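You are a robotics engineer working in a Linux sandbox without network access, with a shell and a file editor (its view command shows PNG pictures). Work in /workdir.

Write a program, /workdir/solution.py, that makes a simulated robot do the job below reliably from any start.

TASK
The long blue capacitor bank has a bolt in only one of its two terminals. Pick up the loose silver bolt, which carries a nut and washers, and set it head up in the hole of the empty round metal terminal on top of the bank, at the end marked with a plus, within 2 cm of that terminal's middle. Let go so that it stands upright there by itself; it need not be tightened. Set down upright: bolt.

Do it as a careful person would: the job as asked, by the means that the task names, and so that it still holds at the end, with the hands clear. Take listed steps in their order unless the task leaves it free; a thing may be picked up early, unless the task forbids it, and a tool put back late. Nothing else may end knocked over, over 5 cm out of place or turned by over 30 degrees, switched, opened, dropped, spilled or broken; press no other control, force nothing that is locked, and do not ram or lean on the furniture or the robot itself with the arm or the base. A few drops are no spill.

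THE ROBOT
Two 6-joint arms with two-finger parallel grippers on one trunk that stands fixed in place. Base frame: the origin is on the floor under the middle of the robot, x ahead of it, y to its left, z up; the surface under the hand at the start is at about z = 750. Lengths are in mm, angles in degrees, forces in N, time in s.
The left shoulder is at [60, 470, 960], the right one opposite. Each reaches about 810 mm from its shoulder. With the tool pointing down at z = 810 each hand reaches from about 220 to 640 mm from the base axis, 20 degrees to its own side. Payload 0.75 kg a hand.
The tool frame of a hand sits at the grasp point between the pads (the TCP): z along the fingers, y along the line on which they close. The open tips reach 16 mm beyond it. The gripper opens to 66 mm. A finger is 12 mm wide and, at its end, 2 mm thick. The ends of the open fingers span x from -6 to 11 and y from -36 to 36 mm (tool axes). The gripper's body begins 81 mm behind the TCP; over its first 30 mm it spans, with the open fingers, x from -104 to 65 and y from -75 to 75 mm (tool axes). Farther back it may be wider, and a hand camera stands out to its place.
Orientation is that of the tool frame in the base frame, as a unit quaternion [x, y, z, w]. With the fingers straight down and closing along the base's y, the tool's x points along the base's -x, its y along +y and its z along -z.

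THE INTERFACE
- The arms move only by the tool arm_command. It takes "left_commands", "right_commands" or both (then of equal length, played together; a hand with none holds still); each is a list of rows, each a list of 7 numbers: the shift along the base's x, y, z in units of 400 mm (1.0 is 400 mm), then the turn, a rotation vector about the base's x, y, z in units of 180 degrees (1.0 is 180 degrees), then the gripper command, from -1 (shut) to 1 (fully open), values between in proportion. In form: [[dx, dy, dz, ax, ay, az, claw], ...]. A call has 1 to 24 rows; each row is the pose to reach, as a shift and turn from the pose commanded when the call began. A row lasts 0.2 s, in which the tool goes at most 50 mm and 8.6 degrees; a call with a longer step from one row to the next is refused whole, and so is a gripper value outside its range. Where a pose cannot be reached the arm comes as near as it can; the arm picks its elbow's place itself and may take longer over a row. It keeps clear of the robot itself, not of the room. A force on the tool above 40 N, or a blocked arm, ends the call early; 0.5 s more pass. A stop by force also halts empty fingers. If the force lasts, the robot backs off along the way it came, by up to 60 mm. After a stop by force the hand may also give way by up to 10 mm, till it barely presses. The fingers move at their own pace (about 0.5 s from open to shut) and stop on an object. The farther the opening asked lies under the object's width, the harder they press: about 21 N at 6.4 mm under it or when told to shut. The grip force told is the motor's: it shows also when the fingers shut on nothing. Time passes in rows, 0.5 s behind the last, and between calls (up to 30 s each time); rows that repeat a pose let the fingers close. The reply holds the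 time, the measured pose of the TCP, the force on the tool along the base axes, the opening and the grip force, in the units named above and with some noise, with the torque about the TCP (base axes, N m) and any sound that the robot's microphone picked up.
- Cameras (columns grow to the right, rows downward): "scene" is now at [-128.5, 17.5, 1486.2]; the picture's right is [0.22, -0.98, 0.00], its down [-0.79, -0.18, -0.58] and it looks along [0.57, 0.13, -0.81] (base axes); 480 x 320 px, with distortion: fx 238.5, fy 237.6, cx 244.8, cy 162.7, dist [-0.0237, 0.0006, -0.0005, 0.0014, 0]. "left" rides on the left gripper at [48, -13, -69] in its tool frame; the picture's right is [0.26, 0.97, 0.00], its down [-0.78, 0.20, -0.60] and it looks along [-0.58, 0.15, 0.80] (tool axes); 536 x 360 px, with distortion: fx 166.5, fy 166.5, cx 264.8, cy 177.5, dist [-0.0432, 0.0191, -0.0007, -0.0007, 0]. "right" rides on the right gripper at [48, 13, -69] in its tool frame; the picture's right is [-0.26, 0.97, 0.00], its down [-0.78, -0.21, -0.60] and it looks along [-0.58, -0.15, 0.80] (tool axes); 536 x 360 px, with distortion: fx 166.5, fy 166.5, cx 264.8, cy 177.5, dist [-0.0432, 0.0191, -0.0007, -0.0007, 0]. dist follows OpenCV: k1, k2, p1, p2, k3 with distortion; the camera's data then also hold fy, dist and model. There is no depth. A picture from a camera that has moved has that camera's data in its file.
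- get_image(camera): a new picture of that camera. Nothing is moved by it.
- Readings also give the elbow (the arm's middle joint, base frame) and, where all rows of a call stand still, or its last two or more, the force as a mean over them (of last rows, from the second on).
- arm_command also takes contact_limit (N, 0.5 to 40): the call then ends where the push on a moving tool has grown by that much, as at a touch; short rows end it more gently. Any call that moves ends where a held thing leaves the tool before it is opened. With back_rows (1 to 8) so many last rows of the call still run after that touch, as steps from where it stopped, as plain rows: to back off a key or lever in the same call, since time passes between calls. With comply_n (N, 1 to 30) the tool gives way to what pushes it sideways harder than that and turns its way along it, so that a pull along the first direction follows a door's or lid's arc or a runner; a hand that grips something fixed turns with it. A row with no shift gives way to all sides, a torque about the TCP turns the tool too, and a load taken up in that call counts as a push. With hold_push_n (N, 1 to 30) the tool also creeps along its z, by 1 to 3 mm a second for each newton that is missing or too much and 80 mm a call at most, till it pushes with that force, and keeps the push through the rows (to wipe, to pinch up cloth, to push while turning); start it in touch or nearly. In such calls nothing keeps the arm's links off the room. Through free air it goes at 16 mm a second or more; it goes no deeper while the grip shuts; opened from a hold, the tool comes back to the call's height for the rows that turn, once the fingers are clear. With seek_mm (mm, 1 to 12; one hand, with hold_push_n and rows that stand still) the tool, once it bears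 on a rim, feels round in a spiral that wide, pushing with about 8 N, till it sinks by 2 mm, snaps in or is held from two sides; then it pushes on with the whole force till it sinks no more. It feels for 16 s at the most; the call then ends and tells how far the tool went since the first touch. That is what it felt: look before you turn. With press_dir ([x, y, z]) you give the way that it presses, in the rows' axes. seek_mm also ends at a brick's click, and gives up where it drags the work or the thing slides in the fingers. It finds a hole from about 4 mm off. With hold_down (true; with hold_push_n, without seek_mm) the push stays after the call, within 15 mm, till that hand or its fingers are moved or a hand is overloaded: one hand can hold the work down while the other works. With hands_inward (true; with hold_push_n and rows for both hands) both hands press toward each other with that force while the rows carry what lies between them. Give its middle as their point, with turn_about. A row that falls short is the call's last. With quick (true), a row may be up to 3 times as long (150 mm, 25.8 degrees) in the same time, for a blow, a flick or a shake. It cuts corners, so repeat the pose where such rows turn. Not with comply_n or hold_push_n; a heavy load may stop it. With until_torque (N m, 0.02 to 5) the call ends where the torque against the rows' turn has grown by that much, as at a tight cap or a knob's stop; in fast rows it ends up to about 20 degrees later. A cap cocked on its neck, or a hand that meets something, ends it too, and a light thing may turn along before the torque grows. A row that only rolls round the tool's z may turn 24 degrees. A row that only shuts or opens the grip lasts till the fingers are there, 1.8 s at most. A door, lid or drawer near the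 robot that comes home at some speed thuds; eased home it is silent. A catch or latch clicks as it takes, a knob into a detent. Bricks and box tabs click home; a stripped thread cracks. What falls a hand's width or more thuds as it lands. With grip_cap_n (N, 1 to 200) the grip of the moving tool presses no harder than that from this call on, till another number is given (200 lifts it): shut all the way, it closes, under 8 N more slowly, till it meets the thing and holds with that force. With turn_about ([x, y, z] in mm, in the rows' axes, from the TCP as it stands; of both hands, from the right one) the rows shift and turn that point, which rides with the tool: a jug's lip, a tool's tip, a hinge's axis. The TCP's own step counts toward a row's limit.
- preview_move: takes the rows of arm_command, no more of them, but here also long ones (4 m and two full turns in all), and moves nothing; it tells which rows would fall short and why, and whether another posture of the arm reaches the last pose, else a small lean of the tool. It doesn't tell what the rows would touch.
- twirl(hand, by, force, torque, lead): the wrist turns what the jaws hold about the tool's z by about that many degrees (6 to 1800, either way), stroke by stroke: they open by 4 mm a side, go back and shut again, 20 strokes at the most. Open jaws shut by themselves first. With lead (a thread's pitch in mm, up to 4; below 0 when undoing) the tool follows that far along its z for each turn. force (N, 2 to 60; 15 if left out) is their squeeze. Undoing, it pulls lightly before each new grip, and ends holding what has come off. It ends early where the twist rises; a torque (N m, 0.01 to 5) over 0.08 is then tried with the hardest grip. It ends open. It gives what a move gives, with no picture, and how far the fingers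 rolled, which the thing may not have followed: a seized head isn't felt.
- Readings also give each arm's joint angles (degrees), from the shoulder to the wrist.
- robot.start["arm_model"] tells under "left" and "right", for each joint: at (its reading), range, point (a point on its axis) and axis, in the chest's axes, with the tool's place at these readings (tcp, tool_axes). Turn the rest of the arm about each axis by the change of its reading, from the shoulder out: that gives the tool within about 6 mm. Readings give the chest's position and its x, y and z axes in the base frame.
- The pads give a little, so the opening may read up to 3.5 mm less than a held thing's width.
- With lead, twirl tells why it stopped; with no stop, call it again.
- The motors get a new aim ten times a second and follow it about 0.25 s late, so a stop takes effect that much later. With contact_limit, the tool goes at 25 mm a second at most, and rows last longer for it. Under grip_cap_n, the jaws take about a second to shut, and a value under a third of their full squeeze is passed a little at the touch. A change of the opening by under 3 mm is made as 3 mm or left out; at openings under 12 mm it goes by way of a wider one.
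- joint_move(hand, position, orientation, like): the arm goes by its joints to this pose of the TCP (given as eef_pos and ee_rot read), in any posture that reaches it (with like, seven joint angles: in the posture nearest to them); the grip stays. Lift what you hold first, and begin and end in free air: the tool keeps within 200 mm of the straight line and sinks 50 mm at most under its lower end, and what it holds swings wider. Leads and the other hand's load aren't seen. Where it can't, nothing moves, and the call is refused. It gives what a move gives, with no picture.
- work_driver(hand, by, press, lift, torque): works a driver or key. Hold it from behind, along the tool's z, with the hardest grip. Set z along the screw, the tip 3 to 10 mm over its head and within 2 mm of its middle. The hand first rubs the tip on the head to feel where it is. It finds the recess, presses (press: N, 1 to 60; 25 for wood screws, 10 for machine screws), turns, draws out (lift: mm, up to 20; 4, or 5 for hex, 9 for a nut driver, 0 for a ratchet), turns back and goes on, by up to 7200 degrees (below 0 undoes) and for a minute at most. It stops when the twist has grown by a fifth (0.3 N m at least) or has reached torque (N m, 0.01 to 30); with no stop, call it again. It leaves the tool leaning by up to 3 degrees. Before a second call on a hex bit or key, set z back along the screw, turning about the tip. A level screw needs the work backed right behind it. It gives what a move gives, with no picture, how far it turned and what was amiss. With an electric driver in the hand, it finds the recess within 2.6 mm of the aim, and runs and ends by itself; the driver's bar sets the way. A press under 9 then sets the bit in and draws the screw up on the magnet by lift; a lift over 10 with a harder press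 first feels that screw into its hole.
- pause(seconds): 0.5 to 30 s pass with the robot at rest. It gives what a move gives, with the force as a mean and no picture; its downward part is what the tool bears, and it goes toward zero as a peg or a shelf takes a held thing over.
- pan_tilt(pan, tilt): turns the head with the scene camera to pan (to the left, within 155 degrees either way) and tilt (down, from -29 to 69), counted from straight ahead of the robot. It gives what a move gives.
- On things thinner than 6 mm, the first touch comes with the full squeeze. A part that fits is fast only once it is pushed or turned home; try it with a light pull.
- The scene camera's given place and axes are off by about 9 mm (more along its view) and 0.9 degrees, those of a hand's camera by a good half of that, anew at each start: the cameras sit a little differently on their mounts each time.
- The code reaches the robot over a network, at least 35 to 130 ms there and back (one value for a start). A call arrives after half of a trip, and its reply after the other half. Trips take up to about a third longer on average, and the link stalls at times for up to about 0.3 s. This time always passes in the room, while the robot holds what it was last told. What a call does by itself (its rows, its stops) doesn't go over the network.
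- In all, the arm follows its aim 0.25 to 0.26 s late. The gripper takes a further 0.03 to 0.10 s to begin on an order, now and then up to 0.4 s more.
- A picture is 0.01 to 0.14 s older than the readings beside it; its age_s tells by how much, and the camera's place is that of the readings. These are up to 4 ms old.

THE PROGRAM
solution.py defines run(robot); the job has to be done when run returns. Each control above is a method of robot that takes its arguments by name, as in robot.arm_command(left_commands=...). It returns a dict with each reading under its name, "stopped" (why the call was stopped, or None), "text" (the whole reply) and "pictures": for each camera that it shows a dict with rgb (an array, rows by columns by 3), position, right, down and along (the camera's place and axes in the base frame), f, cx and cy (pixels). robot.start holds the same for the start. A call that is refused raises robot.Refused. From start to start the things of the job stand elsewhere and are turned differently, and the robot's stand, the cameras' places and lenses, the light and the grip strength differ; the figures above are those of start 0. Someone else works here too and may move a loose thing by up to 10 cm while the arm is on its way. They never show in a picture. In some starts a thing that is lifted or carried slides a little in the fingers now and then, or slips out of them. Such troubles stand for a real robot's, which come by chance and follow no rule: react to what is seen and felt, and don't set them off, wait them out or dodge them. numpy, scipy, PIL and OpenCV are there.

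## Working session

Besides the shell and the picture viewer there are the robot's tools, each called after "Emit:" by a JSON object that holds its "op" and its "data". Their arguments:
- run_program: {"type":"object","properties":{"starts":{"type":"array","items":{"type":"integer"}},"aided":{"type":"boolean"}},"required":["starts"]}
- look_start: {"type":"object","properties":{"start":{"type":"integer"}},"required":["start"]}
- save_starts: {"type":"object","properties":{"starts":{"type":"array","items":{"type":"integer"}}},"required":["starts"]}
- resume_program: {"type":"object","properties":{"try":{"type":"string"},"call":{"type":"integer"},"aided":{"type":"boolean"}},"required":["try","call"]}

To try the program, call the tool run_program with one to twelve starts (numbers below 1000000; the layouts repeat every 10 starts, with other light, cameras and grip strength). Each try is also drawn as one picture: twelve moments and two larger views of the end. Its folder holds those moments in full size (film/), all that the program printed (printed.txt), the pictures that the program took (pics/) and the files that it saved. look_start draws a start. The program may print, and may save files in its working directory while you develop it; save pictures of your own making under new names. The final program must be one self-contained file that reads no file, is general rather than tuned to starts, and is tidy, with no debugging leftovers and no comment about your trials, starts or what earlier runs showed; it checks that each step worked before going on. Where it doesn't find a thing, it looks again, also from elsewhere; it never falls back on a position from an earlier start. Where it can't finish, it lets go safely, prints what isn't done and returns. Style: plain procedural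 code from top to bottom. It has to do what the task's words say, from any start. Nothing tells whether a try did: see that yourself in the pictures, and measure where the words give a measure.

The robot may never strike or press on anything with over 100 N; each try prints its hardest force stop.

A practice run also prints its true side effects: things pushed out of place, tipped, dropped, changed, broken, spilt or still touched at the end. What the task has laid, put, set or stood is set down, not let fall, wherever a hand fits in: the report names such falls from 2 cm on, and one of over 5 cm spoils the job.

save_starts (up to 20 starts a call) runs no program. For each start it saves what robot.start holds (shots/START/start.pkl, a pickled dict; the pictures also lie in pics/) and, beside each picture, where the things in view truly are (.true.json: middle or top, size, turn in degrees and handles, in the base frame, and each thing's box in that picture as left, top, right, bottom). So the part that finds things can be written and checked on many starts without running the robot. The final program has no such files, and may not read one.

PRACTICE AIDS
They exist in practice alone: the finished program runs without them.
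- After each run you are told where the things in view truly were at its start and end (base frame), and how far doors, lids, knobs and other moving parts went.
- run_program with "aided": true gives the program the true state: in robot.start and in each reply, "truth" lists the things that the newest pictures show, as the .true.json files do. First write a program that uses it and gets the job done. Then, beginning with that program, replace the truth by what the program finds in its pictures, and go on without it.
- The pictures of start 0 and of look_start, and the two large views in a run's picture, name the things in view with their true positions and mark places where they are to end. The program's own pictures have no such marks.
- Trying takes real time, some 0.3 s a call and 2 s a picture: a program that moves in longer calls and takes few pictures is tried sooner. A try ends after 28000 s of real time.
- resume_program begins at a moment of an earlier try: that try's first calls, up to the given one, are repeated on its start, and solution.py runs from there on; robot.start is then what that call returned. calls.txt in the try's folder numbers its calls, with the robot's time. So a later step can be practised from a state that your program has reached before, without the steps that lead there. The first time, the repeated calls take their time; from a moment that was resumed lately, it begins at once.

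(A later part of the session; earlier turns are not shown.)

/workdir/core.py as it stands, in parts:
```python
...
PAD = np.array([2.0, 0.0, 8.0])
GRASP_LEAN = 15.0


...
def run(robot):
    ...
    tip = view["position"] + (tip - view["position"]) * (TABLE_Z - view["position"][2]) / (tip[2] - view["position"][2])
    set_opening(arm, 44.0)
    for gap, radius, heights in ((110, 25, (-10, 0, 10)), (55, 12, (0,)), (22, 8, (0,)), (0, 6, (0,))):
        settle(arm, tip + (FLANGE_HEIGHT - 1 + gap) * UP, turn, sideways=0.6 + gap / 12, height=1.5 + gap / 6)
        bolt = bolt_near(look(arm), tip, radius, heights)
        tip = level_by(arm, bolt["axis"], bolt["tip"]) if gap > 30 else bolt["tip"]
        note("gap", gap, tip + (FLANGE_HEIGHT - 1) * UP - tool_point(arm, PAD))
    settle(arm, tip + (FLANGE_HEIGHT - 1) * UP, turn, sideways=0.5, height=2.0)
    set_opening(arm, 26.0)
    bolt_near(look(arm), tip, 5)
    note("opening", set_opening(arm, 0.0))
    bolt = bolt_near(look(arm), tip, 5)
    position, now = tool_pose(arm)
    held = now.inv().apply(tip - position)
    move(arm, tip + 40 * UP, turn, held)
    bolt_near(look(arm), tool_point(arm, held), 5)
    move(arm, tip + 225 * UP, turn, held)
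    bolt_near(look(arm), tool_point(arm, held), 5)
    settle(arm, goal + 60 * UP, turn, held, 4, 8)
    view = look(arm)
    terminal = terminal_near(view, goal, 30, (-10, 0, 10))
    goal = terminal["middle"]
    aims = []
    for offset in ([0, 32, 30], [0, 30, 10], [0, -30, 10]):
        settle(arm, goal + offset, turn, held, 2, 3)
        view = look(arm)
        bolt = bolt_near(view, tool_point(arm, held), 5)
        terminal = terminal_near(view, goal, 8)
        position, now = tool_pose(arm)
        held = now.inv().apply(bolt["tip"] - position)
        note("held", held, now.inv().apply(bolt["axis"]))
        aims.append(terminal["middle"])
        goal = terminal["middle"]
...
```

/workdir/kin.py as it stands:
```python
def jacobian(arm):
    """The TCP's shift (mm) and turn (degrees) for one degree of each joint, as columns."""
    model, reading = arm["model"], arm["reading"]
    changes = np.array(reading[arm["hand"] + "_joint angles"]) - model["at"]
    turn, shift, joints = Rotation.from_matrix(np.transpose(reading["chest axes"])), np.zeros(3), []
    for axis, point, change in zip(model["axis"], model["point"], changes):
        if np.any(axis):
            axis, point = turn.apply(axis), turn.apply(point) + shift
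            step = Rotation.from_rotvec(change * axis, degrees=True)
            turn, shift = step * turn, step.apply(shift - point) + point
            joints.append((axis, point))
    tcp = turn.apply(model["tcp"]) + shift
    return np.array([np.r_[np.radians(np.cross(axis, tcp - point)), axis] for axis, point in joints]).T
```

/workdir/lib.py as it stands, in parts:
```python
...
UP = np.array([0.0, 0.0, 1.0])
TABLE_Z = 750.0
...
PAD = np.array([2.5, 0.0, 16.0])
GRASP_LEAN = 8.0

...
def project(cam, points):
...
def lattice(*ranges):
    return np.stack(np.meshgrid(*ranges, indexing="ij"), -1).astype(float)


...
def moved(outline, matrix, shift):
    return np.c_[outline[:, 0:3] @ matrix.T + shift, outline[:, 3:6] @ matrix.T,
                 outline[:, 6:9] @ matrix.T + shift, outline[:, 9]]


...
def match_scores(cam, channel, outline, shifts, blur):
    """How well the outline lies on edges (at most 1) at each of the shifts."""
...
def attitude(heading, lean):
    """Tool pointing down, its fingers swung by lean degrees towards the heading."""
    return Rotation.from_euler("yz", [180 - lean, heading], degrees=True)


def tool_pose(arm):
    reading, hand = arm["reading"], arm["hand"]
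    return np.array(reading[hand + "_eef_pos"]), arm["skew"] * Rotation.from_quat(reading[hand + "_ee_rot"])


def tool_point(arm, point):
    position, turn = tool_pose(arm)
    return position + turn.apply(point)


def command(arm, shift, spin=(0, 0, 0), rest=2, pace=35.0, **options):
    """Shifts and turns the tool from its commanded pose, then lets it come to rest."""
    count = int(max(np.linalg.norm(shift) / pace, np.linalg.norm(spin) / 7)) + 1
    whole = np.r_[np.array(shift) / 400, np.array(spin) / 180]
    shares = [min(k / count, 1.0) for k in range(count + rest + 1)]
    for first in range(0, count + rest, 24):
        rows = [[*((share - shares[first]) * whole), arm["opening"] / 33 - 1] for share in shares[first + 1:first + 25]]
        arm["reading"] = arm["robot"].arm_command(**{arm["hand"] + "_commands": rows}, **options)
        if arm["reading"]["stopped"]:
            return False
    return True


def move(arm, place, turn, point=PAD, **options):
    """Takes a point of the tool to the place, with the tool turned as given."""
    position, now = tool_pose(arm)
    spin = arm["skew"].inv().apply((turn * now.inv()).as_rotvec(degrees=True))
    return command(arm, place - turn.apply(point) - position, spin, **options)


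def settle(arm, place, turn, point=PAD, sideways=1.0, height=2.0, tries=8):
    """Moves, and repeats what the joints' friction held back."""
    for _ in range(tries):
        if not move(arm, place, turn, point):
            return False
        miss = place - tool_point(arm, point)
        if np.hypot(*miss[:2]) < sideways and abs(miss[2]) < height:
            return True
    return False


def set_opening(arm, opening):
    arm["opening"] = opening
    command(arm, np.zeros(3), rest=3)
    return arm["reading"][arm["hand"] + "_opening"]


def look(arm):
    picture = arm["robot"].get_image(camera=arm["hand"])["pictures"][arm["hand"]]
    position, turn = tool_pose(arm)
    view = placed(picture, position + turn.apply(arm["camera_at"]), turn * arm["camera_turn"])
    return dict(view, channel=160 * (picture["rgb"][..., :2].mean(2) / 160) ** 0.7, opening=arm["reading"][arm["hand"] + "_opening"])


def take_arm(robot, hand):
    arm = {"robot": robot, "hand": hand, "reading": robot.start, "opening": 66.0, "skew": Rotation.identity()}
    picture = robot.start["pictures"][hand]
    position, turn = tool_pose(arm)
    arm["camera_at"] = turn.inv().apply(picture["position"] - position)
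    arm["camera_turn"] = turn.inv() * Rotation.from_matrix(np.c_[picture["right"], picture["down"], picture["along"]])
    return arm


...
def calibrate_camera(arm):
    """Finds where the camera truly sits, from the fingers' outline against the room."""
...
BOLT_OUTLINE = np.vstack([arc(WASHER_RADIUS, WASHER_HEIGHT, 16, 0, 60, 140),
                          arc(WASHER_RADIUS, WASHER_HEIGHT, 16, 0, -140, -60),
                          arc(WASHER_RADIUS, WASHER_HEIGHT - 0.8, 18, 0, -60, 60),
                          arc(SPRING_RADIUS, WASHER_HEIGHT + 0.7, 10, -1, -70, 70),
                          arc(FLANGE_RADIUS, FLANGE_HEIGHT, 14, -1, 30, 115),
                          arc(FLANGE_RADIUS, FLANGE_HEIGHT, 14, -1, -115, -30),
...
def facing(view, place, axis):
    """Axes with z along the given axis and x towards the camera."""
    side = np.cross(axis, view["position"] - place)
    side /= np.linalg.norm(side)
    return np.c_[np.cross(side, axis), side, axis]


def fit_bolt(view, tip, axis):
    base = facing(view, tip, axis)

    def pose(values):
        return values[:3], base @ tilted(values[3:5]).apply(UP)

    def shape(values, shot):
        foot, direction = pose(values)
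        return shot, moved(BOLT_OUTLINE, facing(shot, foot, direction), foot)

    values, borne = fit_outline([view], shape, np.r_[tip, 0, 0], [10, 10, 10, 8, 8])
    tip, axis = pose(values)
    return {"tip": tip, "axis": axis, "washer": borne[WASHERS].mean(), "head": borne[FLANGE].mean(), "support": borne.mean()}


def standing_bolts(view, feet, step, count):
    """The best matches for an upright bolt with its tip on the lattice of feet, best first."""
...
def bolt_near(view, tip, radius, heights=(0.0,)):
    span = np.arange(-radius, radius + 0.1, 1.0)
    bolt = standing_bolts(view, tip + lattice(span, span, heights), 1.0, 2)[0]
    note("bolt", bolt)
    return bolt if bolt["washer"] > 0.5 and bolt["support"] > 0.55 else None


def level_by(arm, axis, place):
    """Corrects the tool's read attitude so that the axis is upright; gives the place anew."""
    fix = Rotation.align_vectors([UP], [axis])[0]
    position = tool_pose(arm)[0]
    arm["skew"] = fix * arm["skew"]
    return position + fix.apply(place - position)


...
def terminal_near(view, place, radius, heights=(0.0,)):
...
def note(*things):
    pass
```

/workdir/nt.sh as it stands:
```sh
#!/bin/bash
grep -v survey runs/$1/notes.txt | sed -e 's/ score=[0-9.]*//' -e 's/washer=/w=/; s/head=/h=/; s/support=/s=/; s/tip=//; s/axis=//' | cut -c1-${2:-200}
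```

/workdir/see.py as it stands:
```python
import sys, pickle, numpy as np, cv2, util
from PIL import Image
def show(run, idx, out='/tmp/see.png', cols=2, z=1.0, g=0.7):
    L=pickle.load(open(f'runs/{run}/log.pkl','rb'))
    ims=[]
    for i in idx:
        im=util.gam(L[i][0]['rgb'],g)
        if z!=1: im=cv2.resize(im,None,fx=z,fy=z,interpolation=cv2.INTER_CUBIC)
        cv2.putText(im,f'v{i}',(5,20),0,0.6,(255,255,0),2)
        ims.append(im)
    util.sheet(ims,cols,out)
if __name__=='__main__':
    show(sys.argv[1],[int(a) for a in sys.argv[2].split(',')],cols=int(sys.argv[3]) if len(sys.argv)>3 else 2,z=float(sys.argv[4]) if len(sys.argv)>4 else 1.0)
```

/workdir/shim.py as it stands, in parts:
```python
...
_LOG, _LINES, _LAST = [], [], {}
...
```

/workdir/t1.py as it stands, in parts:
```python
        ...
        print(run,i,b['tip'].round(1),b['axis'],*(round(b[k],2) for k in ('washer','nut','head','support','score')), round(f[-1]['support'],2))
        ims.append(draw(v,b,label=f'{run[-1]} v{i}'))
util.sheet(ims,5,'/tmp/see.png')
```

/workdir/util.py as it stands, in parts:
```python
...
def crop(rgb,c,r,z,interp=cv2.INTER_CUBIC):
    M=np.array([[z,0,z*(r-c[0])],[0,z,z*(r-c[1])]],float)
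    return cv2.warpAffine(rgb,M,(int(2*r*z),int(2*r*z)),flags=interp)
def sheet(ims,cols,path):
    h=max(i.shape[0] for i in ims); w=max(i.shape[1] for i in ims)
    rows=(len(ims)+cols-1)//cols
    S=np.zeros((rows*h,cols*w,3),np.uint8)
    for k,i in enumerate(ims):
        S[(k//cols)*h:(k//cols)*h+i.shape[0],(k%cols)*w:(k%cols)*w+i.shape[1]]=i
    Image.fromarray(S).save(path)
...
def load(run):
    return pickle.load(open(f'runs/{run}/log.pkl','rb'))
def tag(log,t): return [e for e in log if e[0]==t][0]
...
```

View /tmp/see.png

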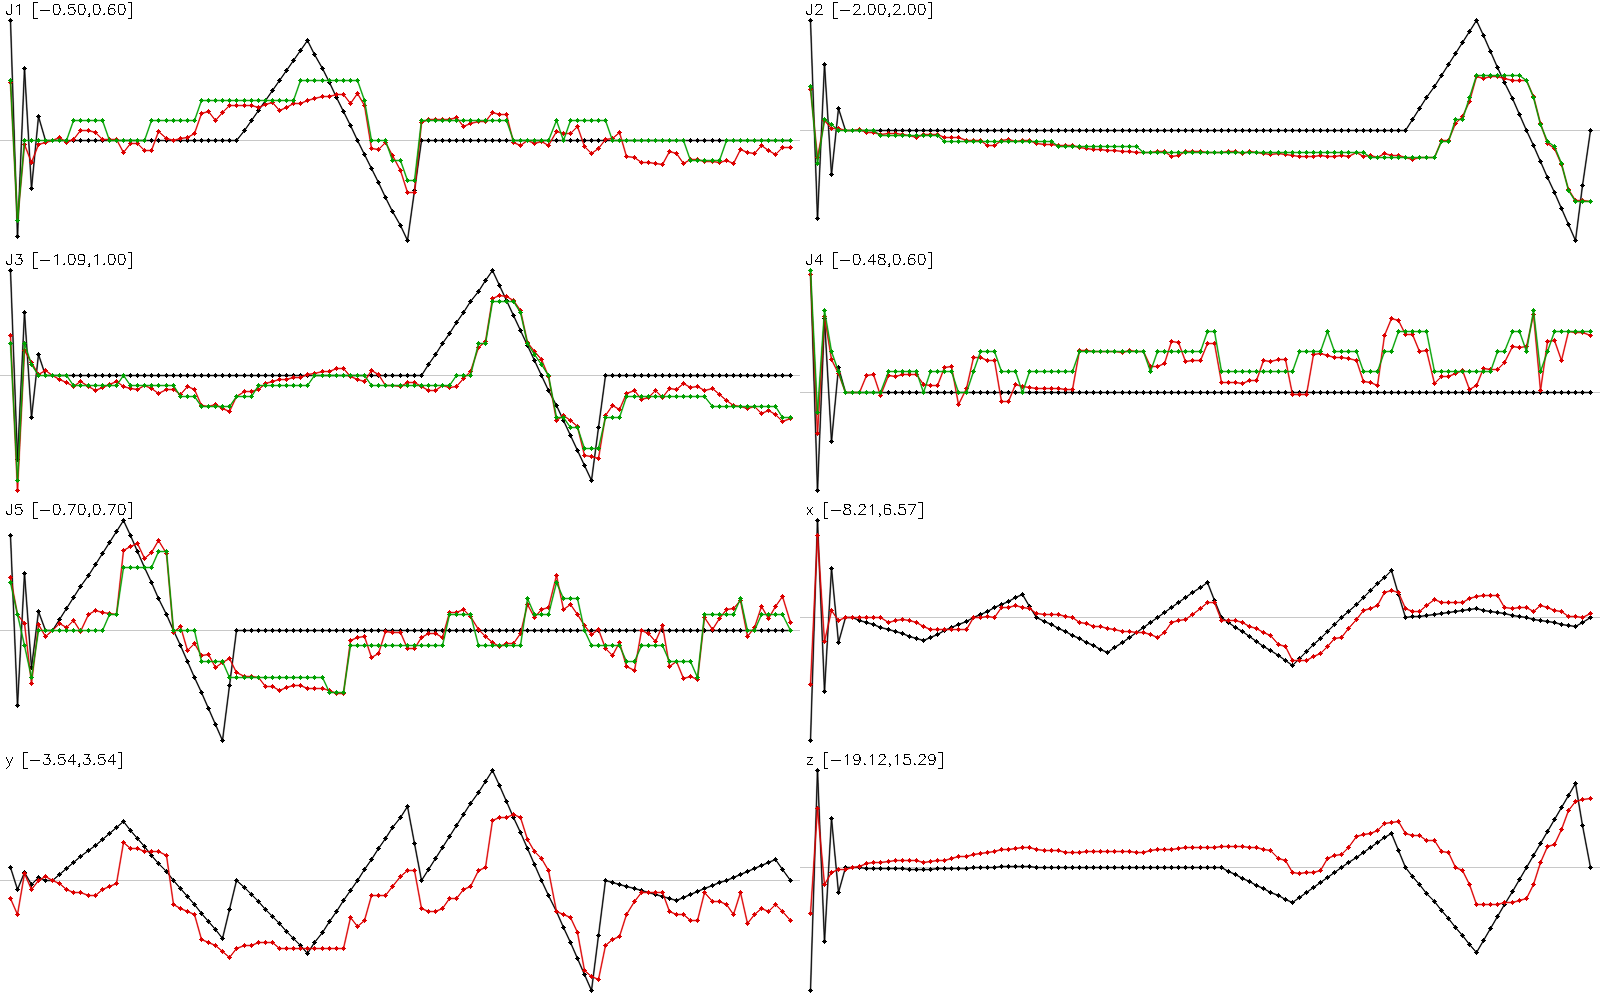

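```bash
cd /workdir && python - <<'EOF'
import pickle, numpy as np, cv2, util
import lib
items=[('010_start1',4,[305.9,-16.1,750]),('010_start1',7,[304,-16,750.5]),('010_start1',8,[304,-16,750.5]),('010_start1',9,[304,-16,750.5]),('010_start1',11,[304,-16,750.5]),('010_start1',15,[363.4,240.6,917.3]),
('010_start4',4,[245,-7,748]),('010_start4',6,[245,-7,748]),('010_start4',7,[245,-7,748]),('010_start4',8,[245,-7,748]),('010_start4',9,[245,-7,748]),('010_start4',11,[245,-7,748])]
ims=[]
for run,i,t in items:
    L=pickle.load(open(f'runs/{run}/log.pkl','rb')); v=L[i][0]
    c=util.project(v,np.array(t)+[0,0,30])[0]; r=48
    im=util.crop(util.gam(v['rgb'],0.5),c,r,200/r)
    cv2.putText(im,f'{run[-1]} v{i}',(5,20),0,0.6,(255,255,0),2); ims.append(im)
util.sheet(ims,4,'/tmp/see.png')
EOF
```

```text
(no output)
```

View /tmp/see.png

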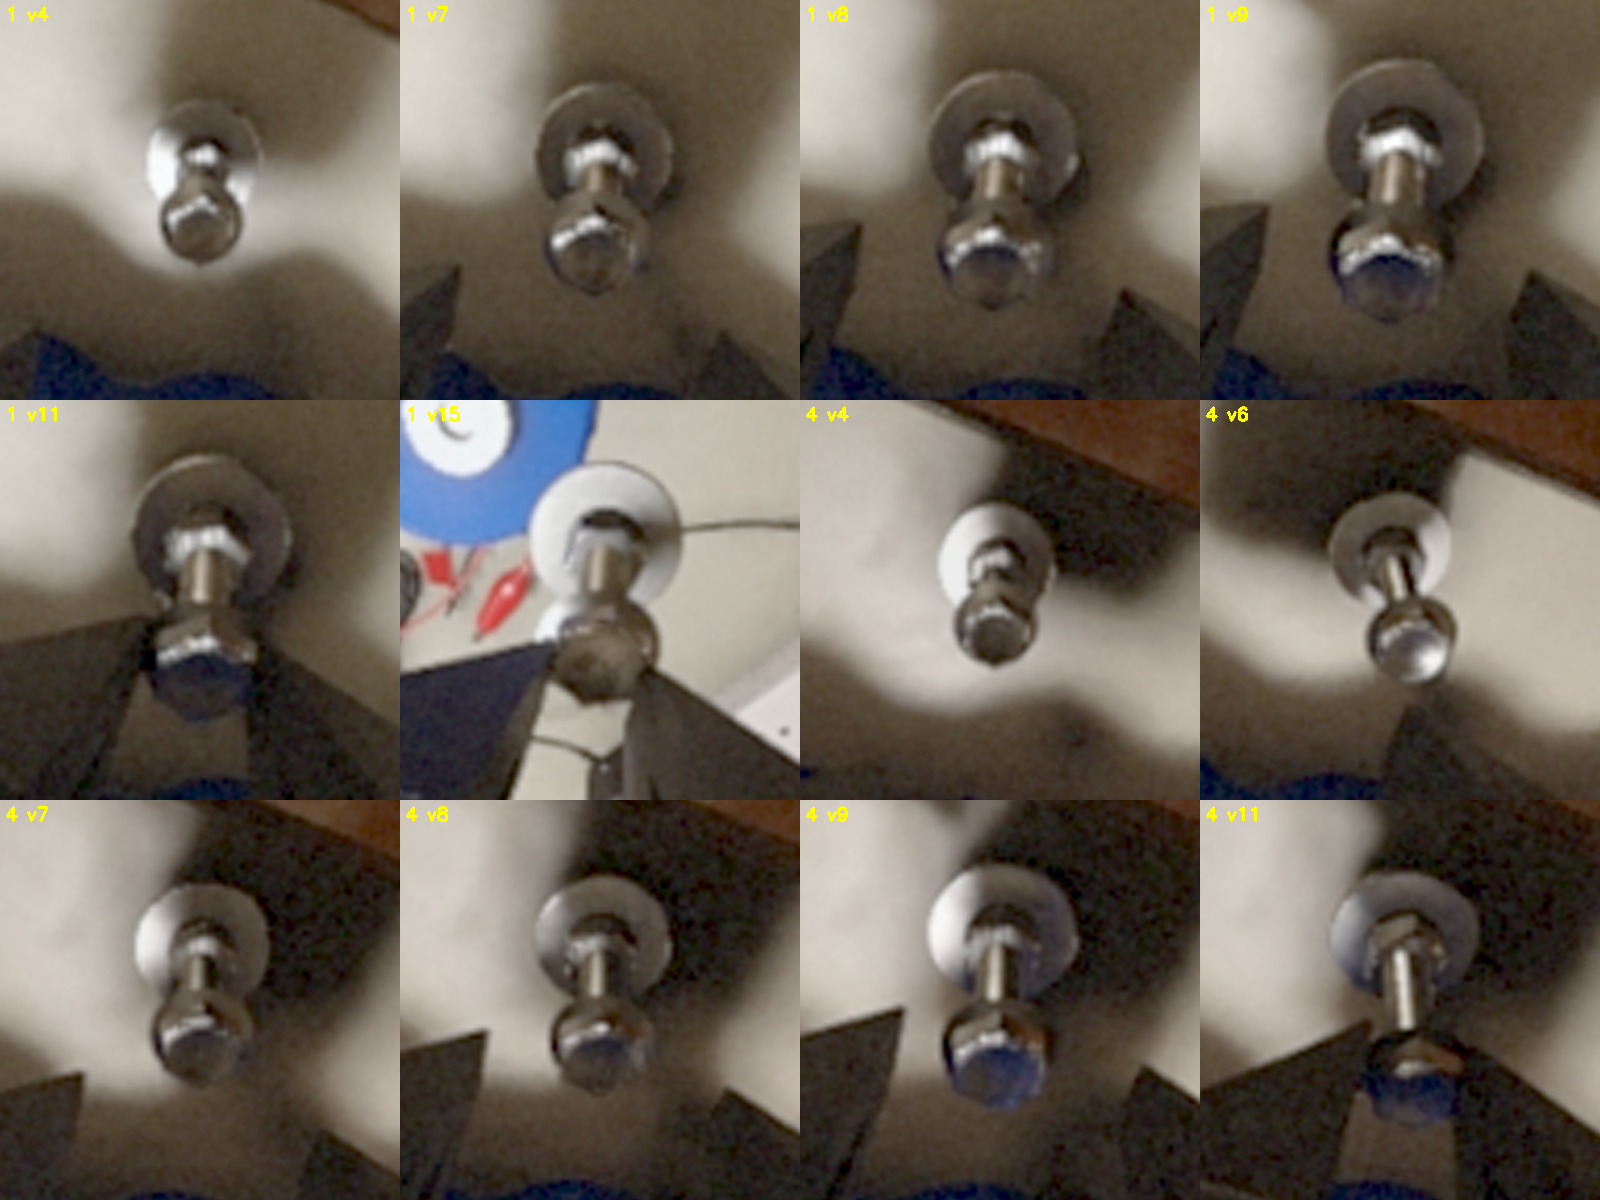

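```bash
cd /workdir && python - <<'EOF'
s=open('lib.py').read()
s=s.replace("GRASP_LEAN = 8.0","GRASP_LEAN = 15.0\nFRICTION_LAG = np.array([0.15, 0.8, 0.25, 0.1, 0.1, 0.15])")
a=s.index('def move(arm'); b=s.index('def settle(')
s=s[:a]+open('kin.py').read()+'''

def move(arm, place, turn, point=PAD, **options):
    """Takes a point of the tool to the place, with the tool turned as given.

    A joint that reverses is first sent through the lag that its friction causes."""
    position, now = tool_pose(arm)
    spin = arm["skew"].inv().apply((turn * now.inv()).as_rotvec(degrees=True))
    step = np.r_[place - turn.apply(point) - position, spin]
    columns = jacobian(arm)
    changes = np.linalg.lstsq(columns, step, rcond=None)[0]
    ways = np.where(np.abs(changes) > FRICTION_LAG / 2, np.sign(changes), arm["ways"])
    lead = columns @ ((ways - arm["ways"]) * FRICTION_LAG)
    arm["ways"] = ways
    return command(arm, step[:3], step[3:], lead=lead, **options)


'''+s[b:]
a=s.index('def command(arm'); b=s.index('def jacobian(')
s=s[:a]+'''def command(arm, shift, spin=(0, 0, 0), lead=np.zeros(6), rest=2, pace=30.0, **options):
    """Shifts and turns the tool from its commanded pose, then lets it come to rest."""
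    count = int(max(np.linalg.norm(shift) / pace, np.linalg.norm(spin) / 6)) + 1
    steps = [lead + min(k / count, 1.0) * np.r_[shift, spin] for k in range(0 if lead.any() else 1, count + rest + 1)]
    done = np.zeros(6)
    for first in range(0, len(steps), 24):
        rows = [[*((step - done) / [400, 400, 400, 180, 180, 180]), arm["opening"] / 33 - 1] for step in steps[first:first + 24]]
        done = steps[first:first + 24][-1]
        arm["reading"] = arm["robot"].arm_command(**{arm["hand"] + "_commands": rows}, **options)
        if arm["reading"]["stopped"]:
            arm["ways"] = np.zeros(6)
            return False
    return True


'''+s[b:]
s=s.replace('''"opening": 66.0, "skew": Rotation.identity()}''','''"opening": 66.0, "skew": Rotation.identity(),
           "model": robot.start["arm_model"][hand], "ways": np.zeros(6)}''')
s=s.replace("def fit_bolt(view, tip, axis):","def fit_bolt(view, tip, axis, sway=8.0):").replace("np.r_[tip, 0, 0], [10, 10, 10, 8, 8])","np.r_[tip, 0, 0], [10, 10, 10, sway, sway])")
open('lib.py','w').write(s)
EOF
cat > exp.py <<'EOF'
def upright_near(view, tip, radius):
    span = np.arange(-radius, radius + 0.1, 0.7)
    feet = tip + lattice(span, span, [-2.5, 0.0, 2.5])
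    outline = moved(BOLT_OUTLINE, facing(view, tip, UP), 0.0)
    guess = feet.reshape(-1, 3)[match_scores(view, view["channel"], outline[::2], feet, 1.0).argmax()]
    bolt = fit_bolt(view, guess, UP, 0.5)
    note("upright", bolt)
    return bolt if bolt["washer"] > 0.45 and bolt["support"] > 0.5 else None


def fuse(estimate, view, place):
    ray = place - view["position"]
    reach = np.linalg.norm(ray)
    noise = 0.3 ** 2 * np.eye(3) + 0.012 ** 2 * np.outer(ray, ray)
    if estimate is None:
        return {"place": place, "doubt": noise, "from": view["position"]}
    doubt = estimate["doubt"] + (0.012 * np.linalg.norm(view["position"] - estimate["from"])) ** 2 * np.eye(3)
    gain = doubt @ np.linalg.inv(doubt + noise)
    return {"place": estimate["place"] + gain @ (place - estimate["place"]), "doubt": doubt - gain @ doubt, "from": view["position"]}


def stroke_to(arm, place, turn, point, sideways, height, tries=6):
    for _ in range(tries):
        if tool_point(arm, point)[2] < place[2] + 10:
            move(arm, place + 32 * UP, turn, point)
            move(arm, place + 16 * UP, turn, point, pace=8)
        move(arm, place, turn, point, pace=5)
        for _ in range(3):
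            miss = place - tool_point(arm, point)
            note("stroke", miss)
            if abs(miss[2]) > height:
                break
            if np.hypot(*miss[:2]) < sideways:
                return True
            move(arm, place - miss[2] * UP, tool_pose(arm)[1], point)
    return False


def run(robot):
    truth = {t["name"]: t for t in robot.start["truth"]}
    bank = np.array(truth["supercapacitor bank"]["centre"])
    goal = bank + [-25, 161, 72]
    right = take_arm(robot, "right")
    if tool_pose(right)[0][1] > -350:
        move(right, np.array([330.0, -420.0, 1060.0]), attitude(0, 0))
    arm = take_arm(robot, "left")
    command(arm, max(1130 - tool_pose(arm)[0][2], 0) * UP, rest=0)
    calibrate_camera(arm)

    turn = attitude(0, GRASP_LEAN)
    move(arm, np.array([bank[0] - 100, bank[1], 980]), turn)
    view = look(arm)
    yaw = _LAST["truth"]["plus terminal bolt"]["yaw"]
    turn = attitude((yaw + 25) % 60 - 25, GRASP_LEAN)
    feet = lattice(np.arange(-150, -30, 1.5), np.arange(-220, 220, 1.5), [0.0]) + [bank[0], bank[1], TABLE_Z]
    found = standing_bolts(view, feet, 1.5, 4)
    note("survey", found)
    tip = found[0]["tip"]
    tip = view["position"] + (tip - view["position"]) * (TABLE_Z - view["position"][2]) / (tip[2] - view["position"][2])
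    set_opening(arm, 36.0)
    H = 49.5
    for gap, radius, heights in ((100, 25, (-10, 0, 10)), (60, 12, (0,))):
        settle(arm, tip + (H + gap) * UP, turn, sideways=0.6 + gap / 12, height=1.5 + gap / 6)
        bolt = bolt_near(look(arm), tip, radius, heights)
        if bolt:
            tip = level_by(arm, bolt["axis"], bolt["tip"])
    est = None
    for gap, side in ((32, 28), (32, -28), (16, 0)):
        move(arm, tip + (H + gap) * UP + [0, side, 0], turn, pace=12)
        view = look(arm)
        bolt = upright_near(view, tip, 5)
        if bolt:
            est = fuse(est, view, bolt["tip"]); tip = est["place"]
        note("est", tip, tool_point(arm, PAD) - tip)
    stroke_to(arm, tip + H * UP, turn, PAD, 1.2, 1.0)
    view = look(arm)
    bolt = upright_near(view, tip, 3)
    if bolt:
        est = fuse(est, view, bolt["tip"]); tip = est["place"]
    note("est", tip, tool_point(arm, PAD) - tip)
    arm["opening"] = 0.0
    command(arm, np.zeros(3), rest=5, grip_cap_n=4.0)
    note("opening", arm["reading"]["left_opening"], arm["reading"]["left_gripper_force"], tool_point(arm, PAD) - tip)
    if not 10 < arm["reading"]["left_opening"] < 15:
        set_opening(arm, 36.0); look(arm)
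        return
    for _ in range(2):
        command(arm, -5 * UP, pace=2.5)
        note("seat", arm["reading"]["left_opening"], tool_point(arm, PAD) - tip, arm["reading"]["left_force"])
    note("fit", fit_bolt(look(arm), tip, UP))
    command(arm, np.zeros(3), rest=3, grip_cap_n=200.0)
    note("opening", arm["reading"]["left_opening"], arm["reading"]["left_gripper_force"], tool_point(arm, PAD) - tip)
    note("fit", fit_bolt(look(arm), tip, UP))
    position, now = tool_pose(arm)
    held = now.inv().apply(tip - position)
    note("held", held)
    command(arm, 8 * UP)
    if not move(arm, tip + 40 * UP, turn, held, pace=10): return
    bolt_near(look(arm), tool_point(arm, held), 5)
    if not move(arm, tip + 225 * UP, turn, held): return
    note("opening", arm["reading"]["left_opening"])
    bolt_near(look(arm), tool_point(arm, held), 5)
    if not settle(arm, goal + 60 * UP, turn, held, 4, 8): return
    note("opening", arm["reading"]["left_opening"])
    view = look(arm)
    terminal = terminal_near(view, goal, 30, (-10, 0, 10))
    goal = terminal["middle"]
    est = None
    for offset in ([0, 32, 40], [0, 32, 22], [0, -32, 22]):
        if not move(arm, goal + offset, turn, held, pace=12): return
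        view = look(arm)
        bolt = bolt_near(view, tool_point(arm, held), 5)
        terminal = terminal_near(view, goal, 8)
        position, now = tool_pose(arm)
        if bolt:
            note("held", now.inv().apply(bolt["tip"] - position), now.inv().apply(bolt["axis"]))
            if bolt["head"] > 0.5: held = now.inv().apply(bolt["tip"] - position)
        if terminal:
            est = fuse(est, view, terminal["middle"]); goal = est["place"]
    move(arm, goal + 18 * UP, turn, held, pace=12)
    stroke_to(arm, goal + 3.5 * UP, turn, held, 0.7, 1.5)
    look(arm)
    if arm["reading"]["left_opening"] < 5: return
    command(arm, np.zeros(3), rest=3, hold_push_n=4.0, seek_mm=3.0, press_dir=[0, 0, -1])
    note("miss", tool_point(arm, held) - goal, arm["reading"]["left_force"], arm["reading"]["left_opening"])
    bolt_near(look(arm), tool_point(arm, held), 5)
    set_opening(arm, 36.0)
    bolt_near(look(arm), tool_point(arm, held), 5)
    move(arm, tool_point(arm, PAD) + 70 * UP, turn)
    bolt_near(look(arm), goal - 8 * UP, 8)
EOF
cat lib.py exp.py shim.py > solution.py
```

```text
(no output)
```

Emit:
{"op": "run_program", "data": {"starts": [1,4], "aided": true}}

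```text
start 1: the program ran to its end; ended at 59 s after 40 calls; force stops 0; side effects: none; picture: runs/013_start1/film.png
truly, at the start (base frame, mm): plus terminal bolt middle [302.0, -20.0, 776.0], turned -111.0 degrees; supercapacitor bank middle [385.0, 49.0, 821.0], turned -82.0 degrees; minus terminal bolt middle [409.0, -117.0, 919.0], turned -82.0 degrees; minus terminal nut middle [409.0, -117.0, 900.0], turned to 90.0 degrees (shut 0.0, open 12470.0); minus terminal washer middle [409.0, -117.0, 894.0], slid to -0.0 (shut 0.0, open 43.0); fan rotor middle [296.0, 428.0, 858.0], turned to -0.0 degrees (shut 0.0, open 360.0); plus terminal washer middle [302.0, -20.0, 758.0], slid to -0.2 (shut 0.0, open 27.0); hand fan middle [296.0, 428.0, 831.0], turned 51.0 degrees; pliers handle middle [317.0, -197.0, 756.0], turned to 5.0 degrees (shut 0.0, open 34.0); pliers middle [338.0, -199.0, 756.0], turned 81.0 degrees; red tape marker middle [405.0, 369.0, 776.0], turned -91.0 degrees; adapter plus wire middle [419.0, 392.0, 779.0]; red-flagged bare wire end middle [441.0, 422.0, 779.0], turned -90.0 degrees; power adapter middle [536.0, 322.0, 791.0], turned -115.0 degrees; adapter plus wire middle [402.0, 322.0, 759.0]; power strip middle [477.0, 374.0, 766.0], turned -115.0 degrees
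truly, at the end (base frame, mm): plus terminal bolt middle [302.0, -20.0, 776.0], turned -111.0 degrees; supercapacitor bank middle [385.0, 49.0, 821.0], turned -82.0 degrees; plus terminal nut middle [302.0, -20.0, 765.0], turned to 90.0 degrees (shut 0.0, open 7862.0); plus spring washer middle [302.0, -20.0, 761.0], slid to 0.3 (shut 0.0, open 28.0); plus terminal washer middle [302.0, -20.0, 758.0], slid to -0.2 (shut 0.0, open 27.0); minus terminal washer middle [409.0, -117.0, 894.0], slid to -0.0 (shut 0.0, open 43.0); minus spring washer middle [409.0, -117.0, 896.0], slid to 0.3 (shut 0.0, open 44.0); minus terminal nut middle [409.0, -117.0, 900.0], turned to 90.0 degrees (shut 0.0, open 12470.0); minus terminal bolt middle [409.0, -117.0, 919.0], turned -82.0 degrees; pliers handle middle [317.0, -197.0, 756.0], turned to 5.0 degrees (shut 0.0, open 34.0); pliers middle [338.0, -199.0, 756.0], turned 81.0 degrees; adapter minus wire middle [480.0, 66.0, 752.0]; black meter lead middle [516.0, 22.0, 762.0]; red meter lead middle [518.0, 43.0, 764.0]; adapter plus wire middle [464.0, 140.0, 754.0]; red clip lead middle [501.0, 140.0, 758.0]
truly, parts that move: minus terminal nut turns from 0 (shut) to 12470 (open) degrees: 90 at the start, 90 to 90 on the way, 90 at the end; minus terminal washer slides from 0 (shut) to 43 (open) mm: -0 at the start, -0 to -0 on the way, -0 at the end; fan rotor turns from 0 (shut) to 360 (open) degrees: -0 at the start, -0 to -0 on the way, -0 at the end; plus terminal washer slides from 0 (shut) to 27 (open) mm: -0.2 at the start, -0.2 to -0.2 on the way, -0.2 at the end; pliers handle turns from 0 (shut) to 34 (open) degrees: 5 at the start, 5 to 5 on the way, 5 at the end; black alligator clip lever turns from 0 (shut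) to 38 (open) degrees: -0 at the start, -0 to -0 on the way, -0 at the end; plus terminal nut turns from 0 (shut) to 7862 (open) degrees: 90 at the start, 90 to 90 on the way, 90 at the end; plus spring washer slides from 0 (shut) to 28 (open) mm: 0.3 at the start, 0.3 to 0.3 on the way, 0.3 at the end

start 4: the program ran to its end; ended at 42 s after 29 calls; force stops 0; side effects: none; picture: runs/013_start4/film.png
truly, at the start (base frame, mm): plus terminal bolt middle [237.0, -12.0, 776.0], turned -114.0 degrees; supercapacitor bank middle [335.0, 49.0, 821.0], turned -82.0 degrees; minus terminal bolt middle [359.0, -117.0, 919.0], turned -82.0 degrees; minus terminal nut middle [359.0, -117.0, 900.0], turned to 90.0 degrees (shut 0.0, open 12470.0); minus terminal washer middle [359.0, -117.0, 894.0], slid to -0.0 (shut 0.0, open 43.0); plus terminal nut middle [237.0, -12.0, 765.0], turned to 90.0 degrees (shut 0.0, open 7862.0); plus terminal washer middle [237.0, -12.0, 758.0], slid to -0.2 (shut 0.0, open 27.0); fan rotor middle [246.0, 428.0, 858.0], turned to -0.0 degrees (shut 0.0, open 360.0); adapter minus wire middle [430.0, 66.0, 752.0]; black meter lead middle [466.0, 22.0, 762.0]; red meter lead middle [468.0, 43.0, 764.0]; pliers handle middle [267.0, -197.0, 756.0], turned to 5.0 degrees (shut 0.0, open 34.0); red banana plug middle [504.0, -49.0, 783.0], turned -97.0 degrees; black banana plug middle [501.0, -68.0, 783.0], turned -97.0 degrees; pliers middle [288.0, -199.0, 756.0], turned 81.0 degrees; hand fan middle [246.0, 428.0, 831.0], turned 51.0 degrees
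truly, at the end (base frame, mm): plus terminal bolt middle [238.0, -11.0, 776.0], turned -120.0 degrees; supercapacitor bank middle [335.0, 49.0, 821.0], turned -82.0 degrees; plus terminal nut middle [238.0, -11.0, 765.0], turned to 90.0 degrees (shut 0.0, open 7862.0); plus spring washer middle [238.0, -11.0, 761.0], slid to 0.3 (shut 0.0, open 28.0); plus terminal washer middle [238.0, -11.0, 758.0], slid to -0.2 (shut 0.0, open 27.0); minus terminal washer middle [359.0, -117.0, 894.0], slid to -0.0 (shut 0.0, open 43.0); minus spring washer middle [359.0, -117.0, 896.0], slid to 0.3 (shut 0.0, open 44.0); minus terminal nut middle [359.0, -117.0, 900.0], turned to 90.0 degrees (shut 0.0, open 12470.0); minus terminal bolt middle [359.0, -117.0, 919.0], turned -82.0 degrees; pliers handle middle [267.0, -197.0, 756.0], turned to 5.0 degrees (shut 0.0, open 34.0); pliers middle [288.0, -199.0, 756.0], turned 81.0 degrees; adapter minus wire middle [430.0, 66.0, 752.0]; black meter lead middle [466.0, 22.0, 762.0]; adapter plus wire middle [414.0, 140.0, 754.0]; red meter lead middle [468.0, 43.0, 764.0]; red clip lead middle [451.0, 140.0, 758.0]
truly, parts that move: minus terminal nut turns from 0 (shut) to 12470 (open) degrees: 90 at the start, 90 to 90 on the way, 90 at the end; minus terminal washer slides from 0 (shut) to 43 (open) mm: -0 at the start, -0 to -0 on the way, -0 at the end; plus terminal nut turns from 0 (shut) to 7862 (open) degrees: 90 at the start, 90 to 90 on the way, 90 at the end; plus terminal washer slides from 0 (shut) to 27 (open) mm: -0.2 at the start, -0.2 to -0.2 on the way, -0.2 at the end; fan rotor turns from 0 (shut) to 360 (open) degrees: -0 at the start, -0 to -0 on the way, -0 at the end; pliers handle turns from 0 (shut) to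 34 (open) degrees: 5 at the start, 5 to 5 on the way, 5 at the end; black alligator clip lever turns from 0 (shut) to 38 (open) degrees: -0 at the start, -0 to -0 on the way, -0 at the end; plus spring washer slides from 0 (shut) to 28 (open) mm: 0.3 at the start, 0.3 to 0.3 on the way, 0.3 at the end
```

```bash
cd /workdir && ./nt.sh 013_start1 | tail -n +5; echo;  ./nt.sh 013_start4 300| tail -n +5
```

```text
#12 v2    truth [[302.0 -20.0 776.0] 0 [750.0 802.0]] [[0.000 0.000 1.0] -0.200]
#12 v3 bolt {[300.3 -17.1 749.8] [0.032 0.012 0.999] w=0.900 h=1.0 s=0.857}
#14 v3    truth [[302.0 -20.0 776.0] 0 [750.0 802.0]] [[0.000 0.000 1.0] -0.200]
#14 v4 bolt {[305.8 -15.2 748.4] [-0.001 -0.000 1.000] w=0.867 h=1.0 s=0.878}
#16 v4    truth [[302.0 -20.0 776.0] 0 [750.0 802.0]] [[0.000 0.000 1.0] -0.200]
#16 v5 upright {[307.6 -15.5 747.7] [-0.000 -0.008 1.000] w=0.850 h=0.786 s=0.847}
#16 v5 est [307.6 -15.5 747.7] [-2.4 30.9 75.2]
#18 v5    truth [[302.0 -20.0 776.0] 0 [750.0 802.0]] [[0.000 0.000 1.0] -0.200]
#18 v6 upright {[304.4 -15.1 747.6] [-0.002 0.004 1.000] w=0.917 h=0.857 s=0.908}
#18 v6 est [304.7 -15.2 747.9] [3.4 -29.3 87.0]
#20 v6    truth [[302.0 -20.0 776.0] 0 [750.0 802.0]] [[0.000 0.000 1.0] -0.200]
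#20 v7 upright {[305.3 -15.3 748.9] [0.007 0.000 1.000] w=0.650 h=1.0 s=0.735}
#20 v7 est [305.2 -15.3 748.6] [-2.0 2.2 58.6]
#23 v7 stroke [-0.916 0.393 -4.3]
#26 v7 stroke [-1.4 1.8 -7.1]
#29 v7 stroke [-0.726 2.1 -4.3]
#32 v7 stroke [-0.626 1.9 -10.2]
#33 v7 stroke [-0.544 -1.2 1.0]
#36 v7 stroke [-2.1 1.8 -9.1]
#37 v7    truth [[302.0 -20.0 776.0] 0 [750.0 802.0]] [[0.000 0.000 1.0] -0.200]
#37 v8 upright {[304.6 -15.8 749.2] [0.014 0.003 1.000] w=0.683 h=1.0 s=0.745}
#37 v8 est [305.0 -15.5 748.8] [2.3 -1.6 58.4]
#38 v8 opening 0.000 4.7 [2.6 -0.657 56.7]
#40 v8    truth [[302.0 -20.0 776.0] 0 [750.0 802.0]] [[0.000 0.000 1.0] -0.200]

#12 v2    truth [[237.0 -12.0 776.0] 0 [750.0 802.0]] [[0.000 0.000 1.0] -0.200]
#12 v3 bolt {[249.4 -3.1 749.0] [-0.023 -0.032 0.999] w=0.883 h=1.0 s=0.857}
#14 v3    truth [[237.0 -12.0 776.0] 0 [750.0 802.0]] [[0.000 0.000 1.0] -0.200]
#14 v4 bolt {[245.6 -8.4 748.4] [-0.002 -0.001 1.000] w=1.0 h=1.0 s=1.0}
#16 v4    truth [[237.0 -12.0 776.0] 0 [750.0 802.0]] [[0.000 0.000 1.0] -0.200]
#16 v5 upright {[245.6 -8.9 748.7] [-0.001 -0.001 1.000] w=0.983 h=1.0 s=0.990}
#16 v5 est [245.6 -8.9 748.7] [-2.5 27.2 78.2]
#18 v5    truth [[237.0 -12.0 776.0] 0 [750.0 802.0]] [[0.000 0.000 1.0] -0.200]
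#18 v6 upright {[244.7 -8.3 747.6] [0.001 0.011 1.000] w=0.967 h=0.964 s=0.969}
#18 v6 est [244.5 -8.6 748.5] [2.7 -28.0 84.2]
#20 v6    truth [[237.0 -12.0 776.0] 0 [750.0 802.0]] [[0.000 0.000 1.0] -0.200]
#20 v7 upright {[245.3 -8.4 747.5] [0.003 0.009 1.000] w=0.917 h=0.964 s=0.929}
#20 v7 est [244.8 -8.5 748.2] [-1.2 0.602 62.3]
#21 v7 stroke [-1.3 1.5 -6.2]
#24 v7 stroke [1.5 -0.143 -0.756]
#25 v7 stroke [-0.388 0.392 0.343]
#26 v7    truth [[237.0 -12.0 776.0] 0 [750.0 802.0]] [[0.000 0.000 1.0] -0.200]
#26 v8 upright {[245.1 -8.6 748.2] [0.007 0.008 1.000] w=0.817 h=0.893 s=0.816}
#26 v8 est [244.9 -8.6 748.3] [0.288 -0.329 49.1]
#27 v8 opening 15.4 3.6 [1.1 -0.961 48.9]
#29 v8    truth [[238.0 -11.0 776.0] 1 [750.0 802.0]] [[-0.010 0.010 1.0] -0.200]
```

```bash
cd /workdir && python - <<'EOF'
s=open('exp.py').read()
a=s.index("    stroke_to(arm, tip + H * UP, turn, PAD, 1.2, 1.0)")
s=s[:a].replace("attitude((yaw + 25) % 60 - 25, GRASP_LEAN)","attitude((yaw + 25) % 60 - 25, 6)")+'''    set_opening(arm, 26.0)
    move(arm, tip + 55 * UP, turn)
    for _ in range(22):
        rel = tool_point(arm, PAD) - tip
        if np.hypot(*rel[:2]) > 1.0:
            command(arm, np.r_[-rel[:2] * 0.8, 0]); continue
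        if rel[2] < 55:
            arm["opening"] = 0.0
            command(arm, np.zeros(3), rest=5, grip_cap_n=3.0)
            note("gauge", arm["reading"]["left_opening"], arm["reading"]["left_gripper_force"], tool_point(arm, PAD) - tip)
            view = look(arm)
            set_opening(arm, 26.0)
            b = upright_near(look(arm), tip, 3)
            if b: tip = np.r_[b["tip"][:2], tip[2]]
        if rel[2] < 45: break
        command(arm, -max(1.0, rel[2] - 54) * UP)
'''
open('exp4.py','w').write(s)
EOF
cat lib.py exp4.py shim.py > solution.py
```

```text
(no output)
```

Emit:
{"op": "run_program", "data": {"starts": [0], "aided": true}}

```text
start 0: the program ran to its end; ended at 83 s after 67 calls; force stops 0; side effects: none; picture: runs/014_start0/film.png
truly, at the start (base frame, mm): plus terminal bolt middle [248.0, 105.0, 776.0], turned -128.0 degrees; supercapacitor bank middle [335.0, 49.0, 821.0], turned -82.0 degrees; load resistor middle [380.0, -430.0, 757.0], turned -78.0 degrees; test lamp middle [500.0, -450.0, 771.0], turned -98.0 degrees; glass fuse middle [470.0, -535.0, 753.0], turned -65.0 degrees; spanner middle [270.0, -500.0, 754.0], turned -82.0 degrees; ceramic fuse middle [510.0, -547.0, 753.0], turned -105.0 degrees; fan rotor middle [246.0, 428.0, 858.0], turned to -0.0 degrees (shut 0.0, open 360.0); marker pen middle [370.0, -640.0, 759.0], turned 7.0 degrees; nine-volt battery middle [620.0, -415.0, 774.0], turned -80.0 degrees; hand fan middle [246.0, 428.0, 831.0], turned 51.0 degrees; round battery middle [600.0, -540.0, 757.0], turned -82.0 degrees; black alligator clip lever middle [352.0, -260.0, 756.0], turned to -0.0 degrees (shut 0.0, open 38.0); nine-volt battery middle [632.0, -465.0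, 774.0], turned -105.0 degrees; black alligator clip middle [359.0, -257.0, 756.0], turned 138.0 degrees; minus terminal bolt middle [359.0, -117.0, 919.0], turned -82.0 degrees
truly, at the end (base frame, mm): supercapacitor bank middle [335.0, 49.0, 821.0], turned -82.0 degrees; adapter minus wire middle [430.0, 66.0, 752.0]; red clip lead middle [451.0, 140.0, 758.0]; unmarked bare wire end middle [389.0, -46.0, 751.0], turned -90.0 degrees; tied hank of adapter cord middle [464.0, 175.0, 758.0], turned -90.0 degrees; red meter lead middle [468.0, 43.0, 764.0]; black meter lead middle [466.0, 22.0, 762.0]; load resistor middle [380.0, -430.0, 757.0], turned -78.0 degrees; minus terminal washer middle [359.0, -117.0, 894.0], slid to -0.0 (shut 0.0, open 43.0); adapter cord middle [488.0, 238.0, 771.0]; test lamp middle [500.0, -450.0, 771.0], turned -98.0 degrees; glass fuse middle [470.0, -535.0, 753.0], turned -65.0 degrees; minus terminal bolt middle [359.0, -117.0, 919.0], turned -82.0 degrees; hand fan middle [246.0, 428.0, 831.0], turned 51.0 degrees; red probe lead middle [521.0, 157.0, 755.0]; fan stand middle [246.0, 428.0, 763.0], turned 51.0 degrees
truly, parts that move: fan rotor turns from 0 (shut) to 360 (open) degrees: -0 at the start, -0 to -0 on the way, -0 at the end; black alligator clip lever turns from 0 (shut) to 38 (open) degrees: -0 at the start, -0 to -0 on the way, -0 at the end; minus terminal washer slides from 0 (shut) to 43 (open) mm: -0 at the start, -0 to -0 on the way, -0 at the end; plus terminal washer slides from 0 (shut) to 27 (open) mm: -0.2 at the start, -0.2 to -0.2 on the way, -0.2 at the end; plus terminal nut turns from 0 (shut) to 7862 (open) degrees: 90 at the start, 90 to 90 on the way, 90 at the end; plus spring washer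 slides from 0 (shut) to 28 (open) mm: 0.3 at the start, 0.3 to 0.3 on the way, 0.3 at the end; fan button slides from 0 (shut) to 2 (open) mm: -0 at the start, -0 to -0 on the way, -0 at the end; minus terminal nut turns from 0 (shut) to 12470 (open) degrees: 90 at the start, 90 to 90 on the way, 90 at the end
```

```bash
cd /workdir && ./nt.sh 014_start0 | tail -n +5 | cut -c1-110
```

```text
#11 v2    truth [[248.0 105.0 776.0] 0 [750.0 802.0]] [[0.000 0.000 1.0] -0.200]
#11 v3 bolt {[252.0 118.2 749.4] [-0.085 -0.063 0.994] w=0.933 h=0.357 s=0.673}
#13 v3    truth [[248.0 105.0 776.0] 0 [750.0 802.0]] [[0.000 0.000 1.0] -0.200]
#13 v4 bolt {[245.8 108.2 749.6] [-0.248 0.169 0.954] w=0.733 h=0.500 s=0.602}
#15 v4    truth [[248.0 105.0 776.0] 0 [750.0 802.0]] [[0.000 0.000 1.0] -0.200]
#15 v5 upright {[223.9 129.5 736.1] [-0.059 -0.151 0.987] w=0.717 h=0.321 s=0.541}
#15 v5 est [223.9 129.5 736.1] [-10.0 27.7 102.0]
#17 v5    truth [[248.0 105.0 776.0] 0 [750.0 802.0]] [[0.000 0.000 1.0] -0.200]
#17 v6 upright {[228.5 128.5 730.3] [0.002 -0.003 1.000] w=0.283 h=0.429 s=0.337}
#17 v6 est [223.9 129.5 736.1] [-2.6 -25.3 78.1]
#19 v6    truth [[248.0 105.0 776.0] 0 [750.0 802.0]] [[0.000 0.000 1.0] -0.200]
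#19 v7 upright {[224.3 129.4 742.2] [0.044 0.001 0.999] w=0.167 h=0.429 s=0.276}
#19 v7 est [223.9 129.5 736.1] [2.5 -1.2 68.0]
#24 v7 gauge 0.000 12.5 [-1.4 -0.381 53.3]
#25 v7    truth [[248.0 105.0 776.0] 0 [750.0 802.0]] [[0.000 0.000 1.0] -0.200]
#27 v8    truth [[248.0 105.0 776.0] 0 [750.0 802.0]] [[0.000 0.000 1.0] -0.200]
#27 v9 upright {[225.6 130.4 737.0] [-0.001 -0.000 1.000] w=0.033 h=0.000 s=0.020}
#32 v9 gauge 0.000 12.1 [0.426 -0.047 51.0]
#33 v9    truth [[248.0 105.0 776.0] 0 [750.0 802.0]] [[0.000 0.000 1.0] -0.200]
#35 v10    truth [[248.0 105.0 776.0] 0 [750.0 802.0]] [[0.000 0.000 1.0] -0.200]
#35 v11 upright {[220.8 128.8 740.8] [0.001 0.000 1.000] w=0.000 h=0.036 s=0.010}
#40 v11 gauge 0.000 13.1 [-0.040 1.6 49.2]
#41 v11    truth [[248.0 105.0 776.0] 0 [750.0 802.0]] [[0.000 0.000 1.0] -0.200]
#43 v12    truth [[248.0 105.0 776.0] 0 [750.0 802.0]] [[0.000 0.000 1.0] -0.200]
#43 v13 upright {[220.8 128.4 734.9] [-0.002 -0.000 1.000] w=0.000 h=0.000 s=0.000}
#48 v13 gauge 0.000 11.5 [0.397 -0.183 49.2]
#49 v13    truth [[248.0 105.0 776.0] 0 [750.0 802.0]] [[0.000 0.000 1.0] -0.200]
#51 v14    truth [[248.0 105.0 776.0] 0 [750.0 802.0]] [[0.000 0.000 1.0] -0.200]
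#51 v15 upright {[222.1 127.5 738.1] [0.001 0.003 1.000] w=0.000 h=0.000 s=0.000}
#53 v15 gauge 0.000 12.7 [0.258 -1.4 48.9]
#54 v15    truth [[248.0 105.0 776.0] 0 [750.0 802.0]] [[0.000 0.000 1.0] -0.200]
#56 v16    truth [[248.0 105.0 776.0] 0 [750.0 802.0]] [[0.000 0.000 1.0] -0.200]
#56 v17 upright {[221.7 127.6 741.2] [-0.002 0.008 1.000] w=0.000 h=0.000 s=0.000}
#61 v17 gauge 0.000 5.2 [1.8 0.519 47.7]
#62 v17    truth [[248.0 105.0 776.0] 0 [750.0 802.0]] [[0.000 0.000 1.0] -0.200]
#64 v18    truth [[248.0 105.0 776.0] 0 [750.0 802.0]] [[0.000 0.000 1.0] -0.200]
#64 v19 upright {[221.6 128.0 739.8] [-0.000 0.007 1.000] w=0.000 h=0.000 s=0.000}
```

```bash
cd /workdir && grep -E "survey|mount" runs/014_start0/notes.txt | cut -c1-600; python see.py 014_start0 2,3,4,5,7,9 3 1.0
```

```text
#6 v1 mount [41.5 -11.5 -63.9] 0.986
#8 v2 survey [{tip=[254.2 117.9 767.2] axis=[-0.018 -0.096 0.995] washer=0.750 head=0.429 support=0.582 score=0.798} {tip=[261.9 156.9 665.9] axis=[-0.279 -0.220 0.935] washer=0.250 head=0.929 support=0.418 score=0.851} {tip=[239.3 117.4 722.8] axis=[-0.041 0.233 0.972] washer=0.267 head=0.750 support=0.388 score=0.675} {tip=[277.6 -103.6 753.2] axis=[-0.148 -0.021 0.989] washer=0.300 head=0.321 support=0.316 score=0.682}]
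```

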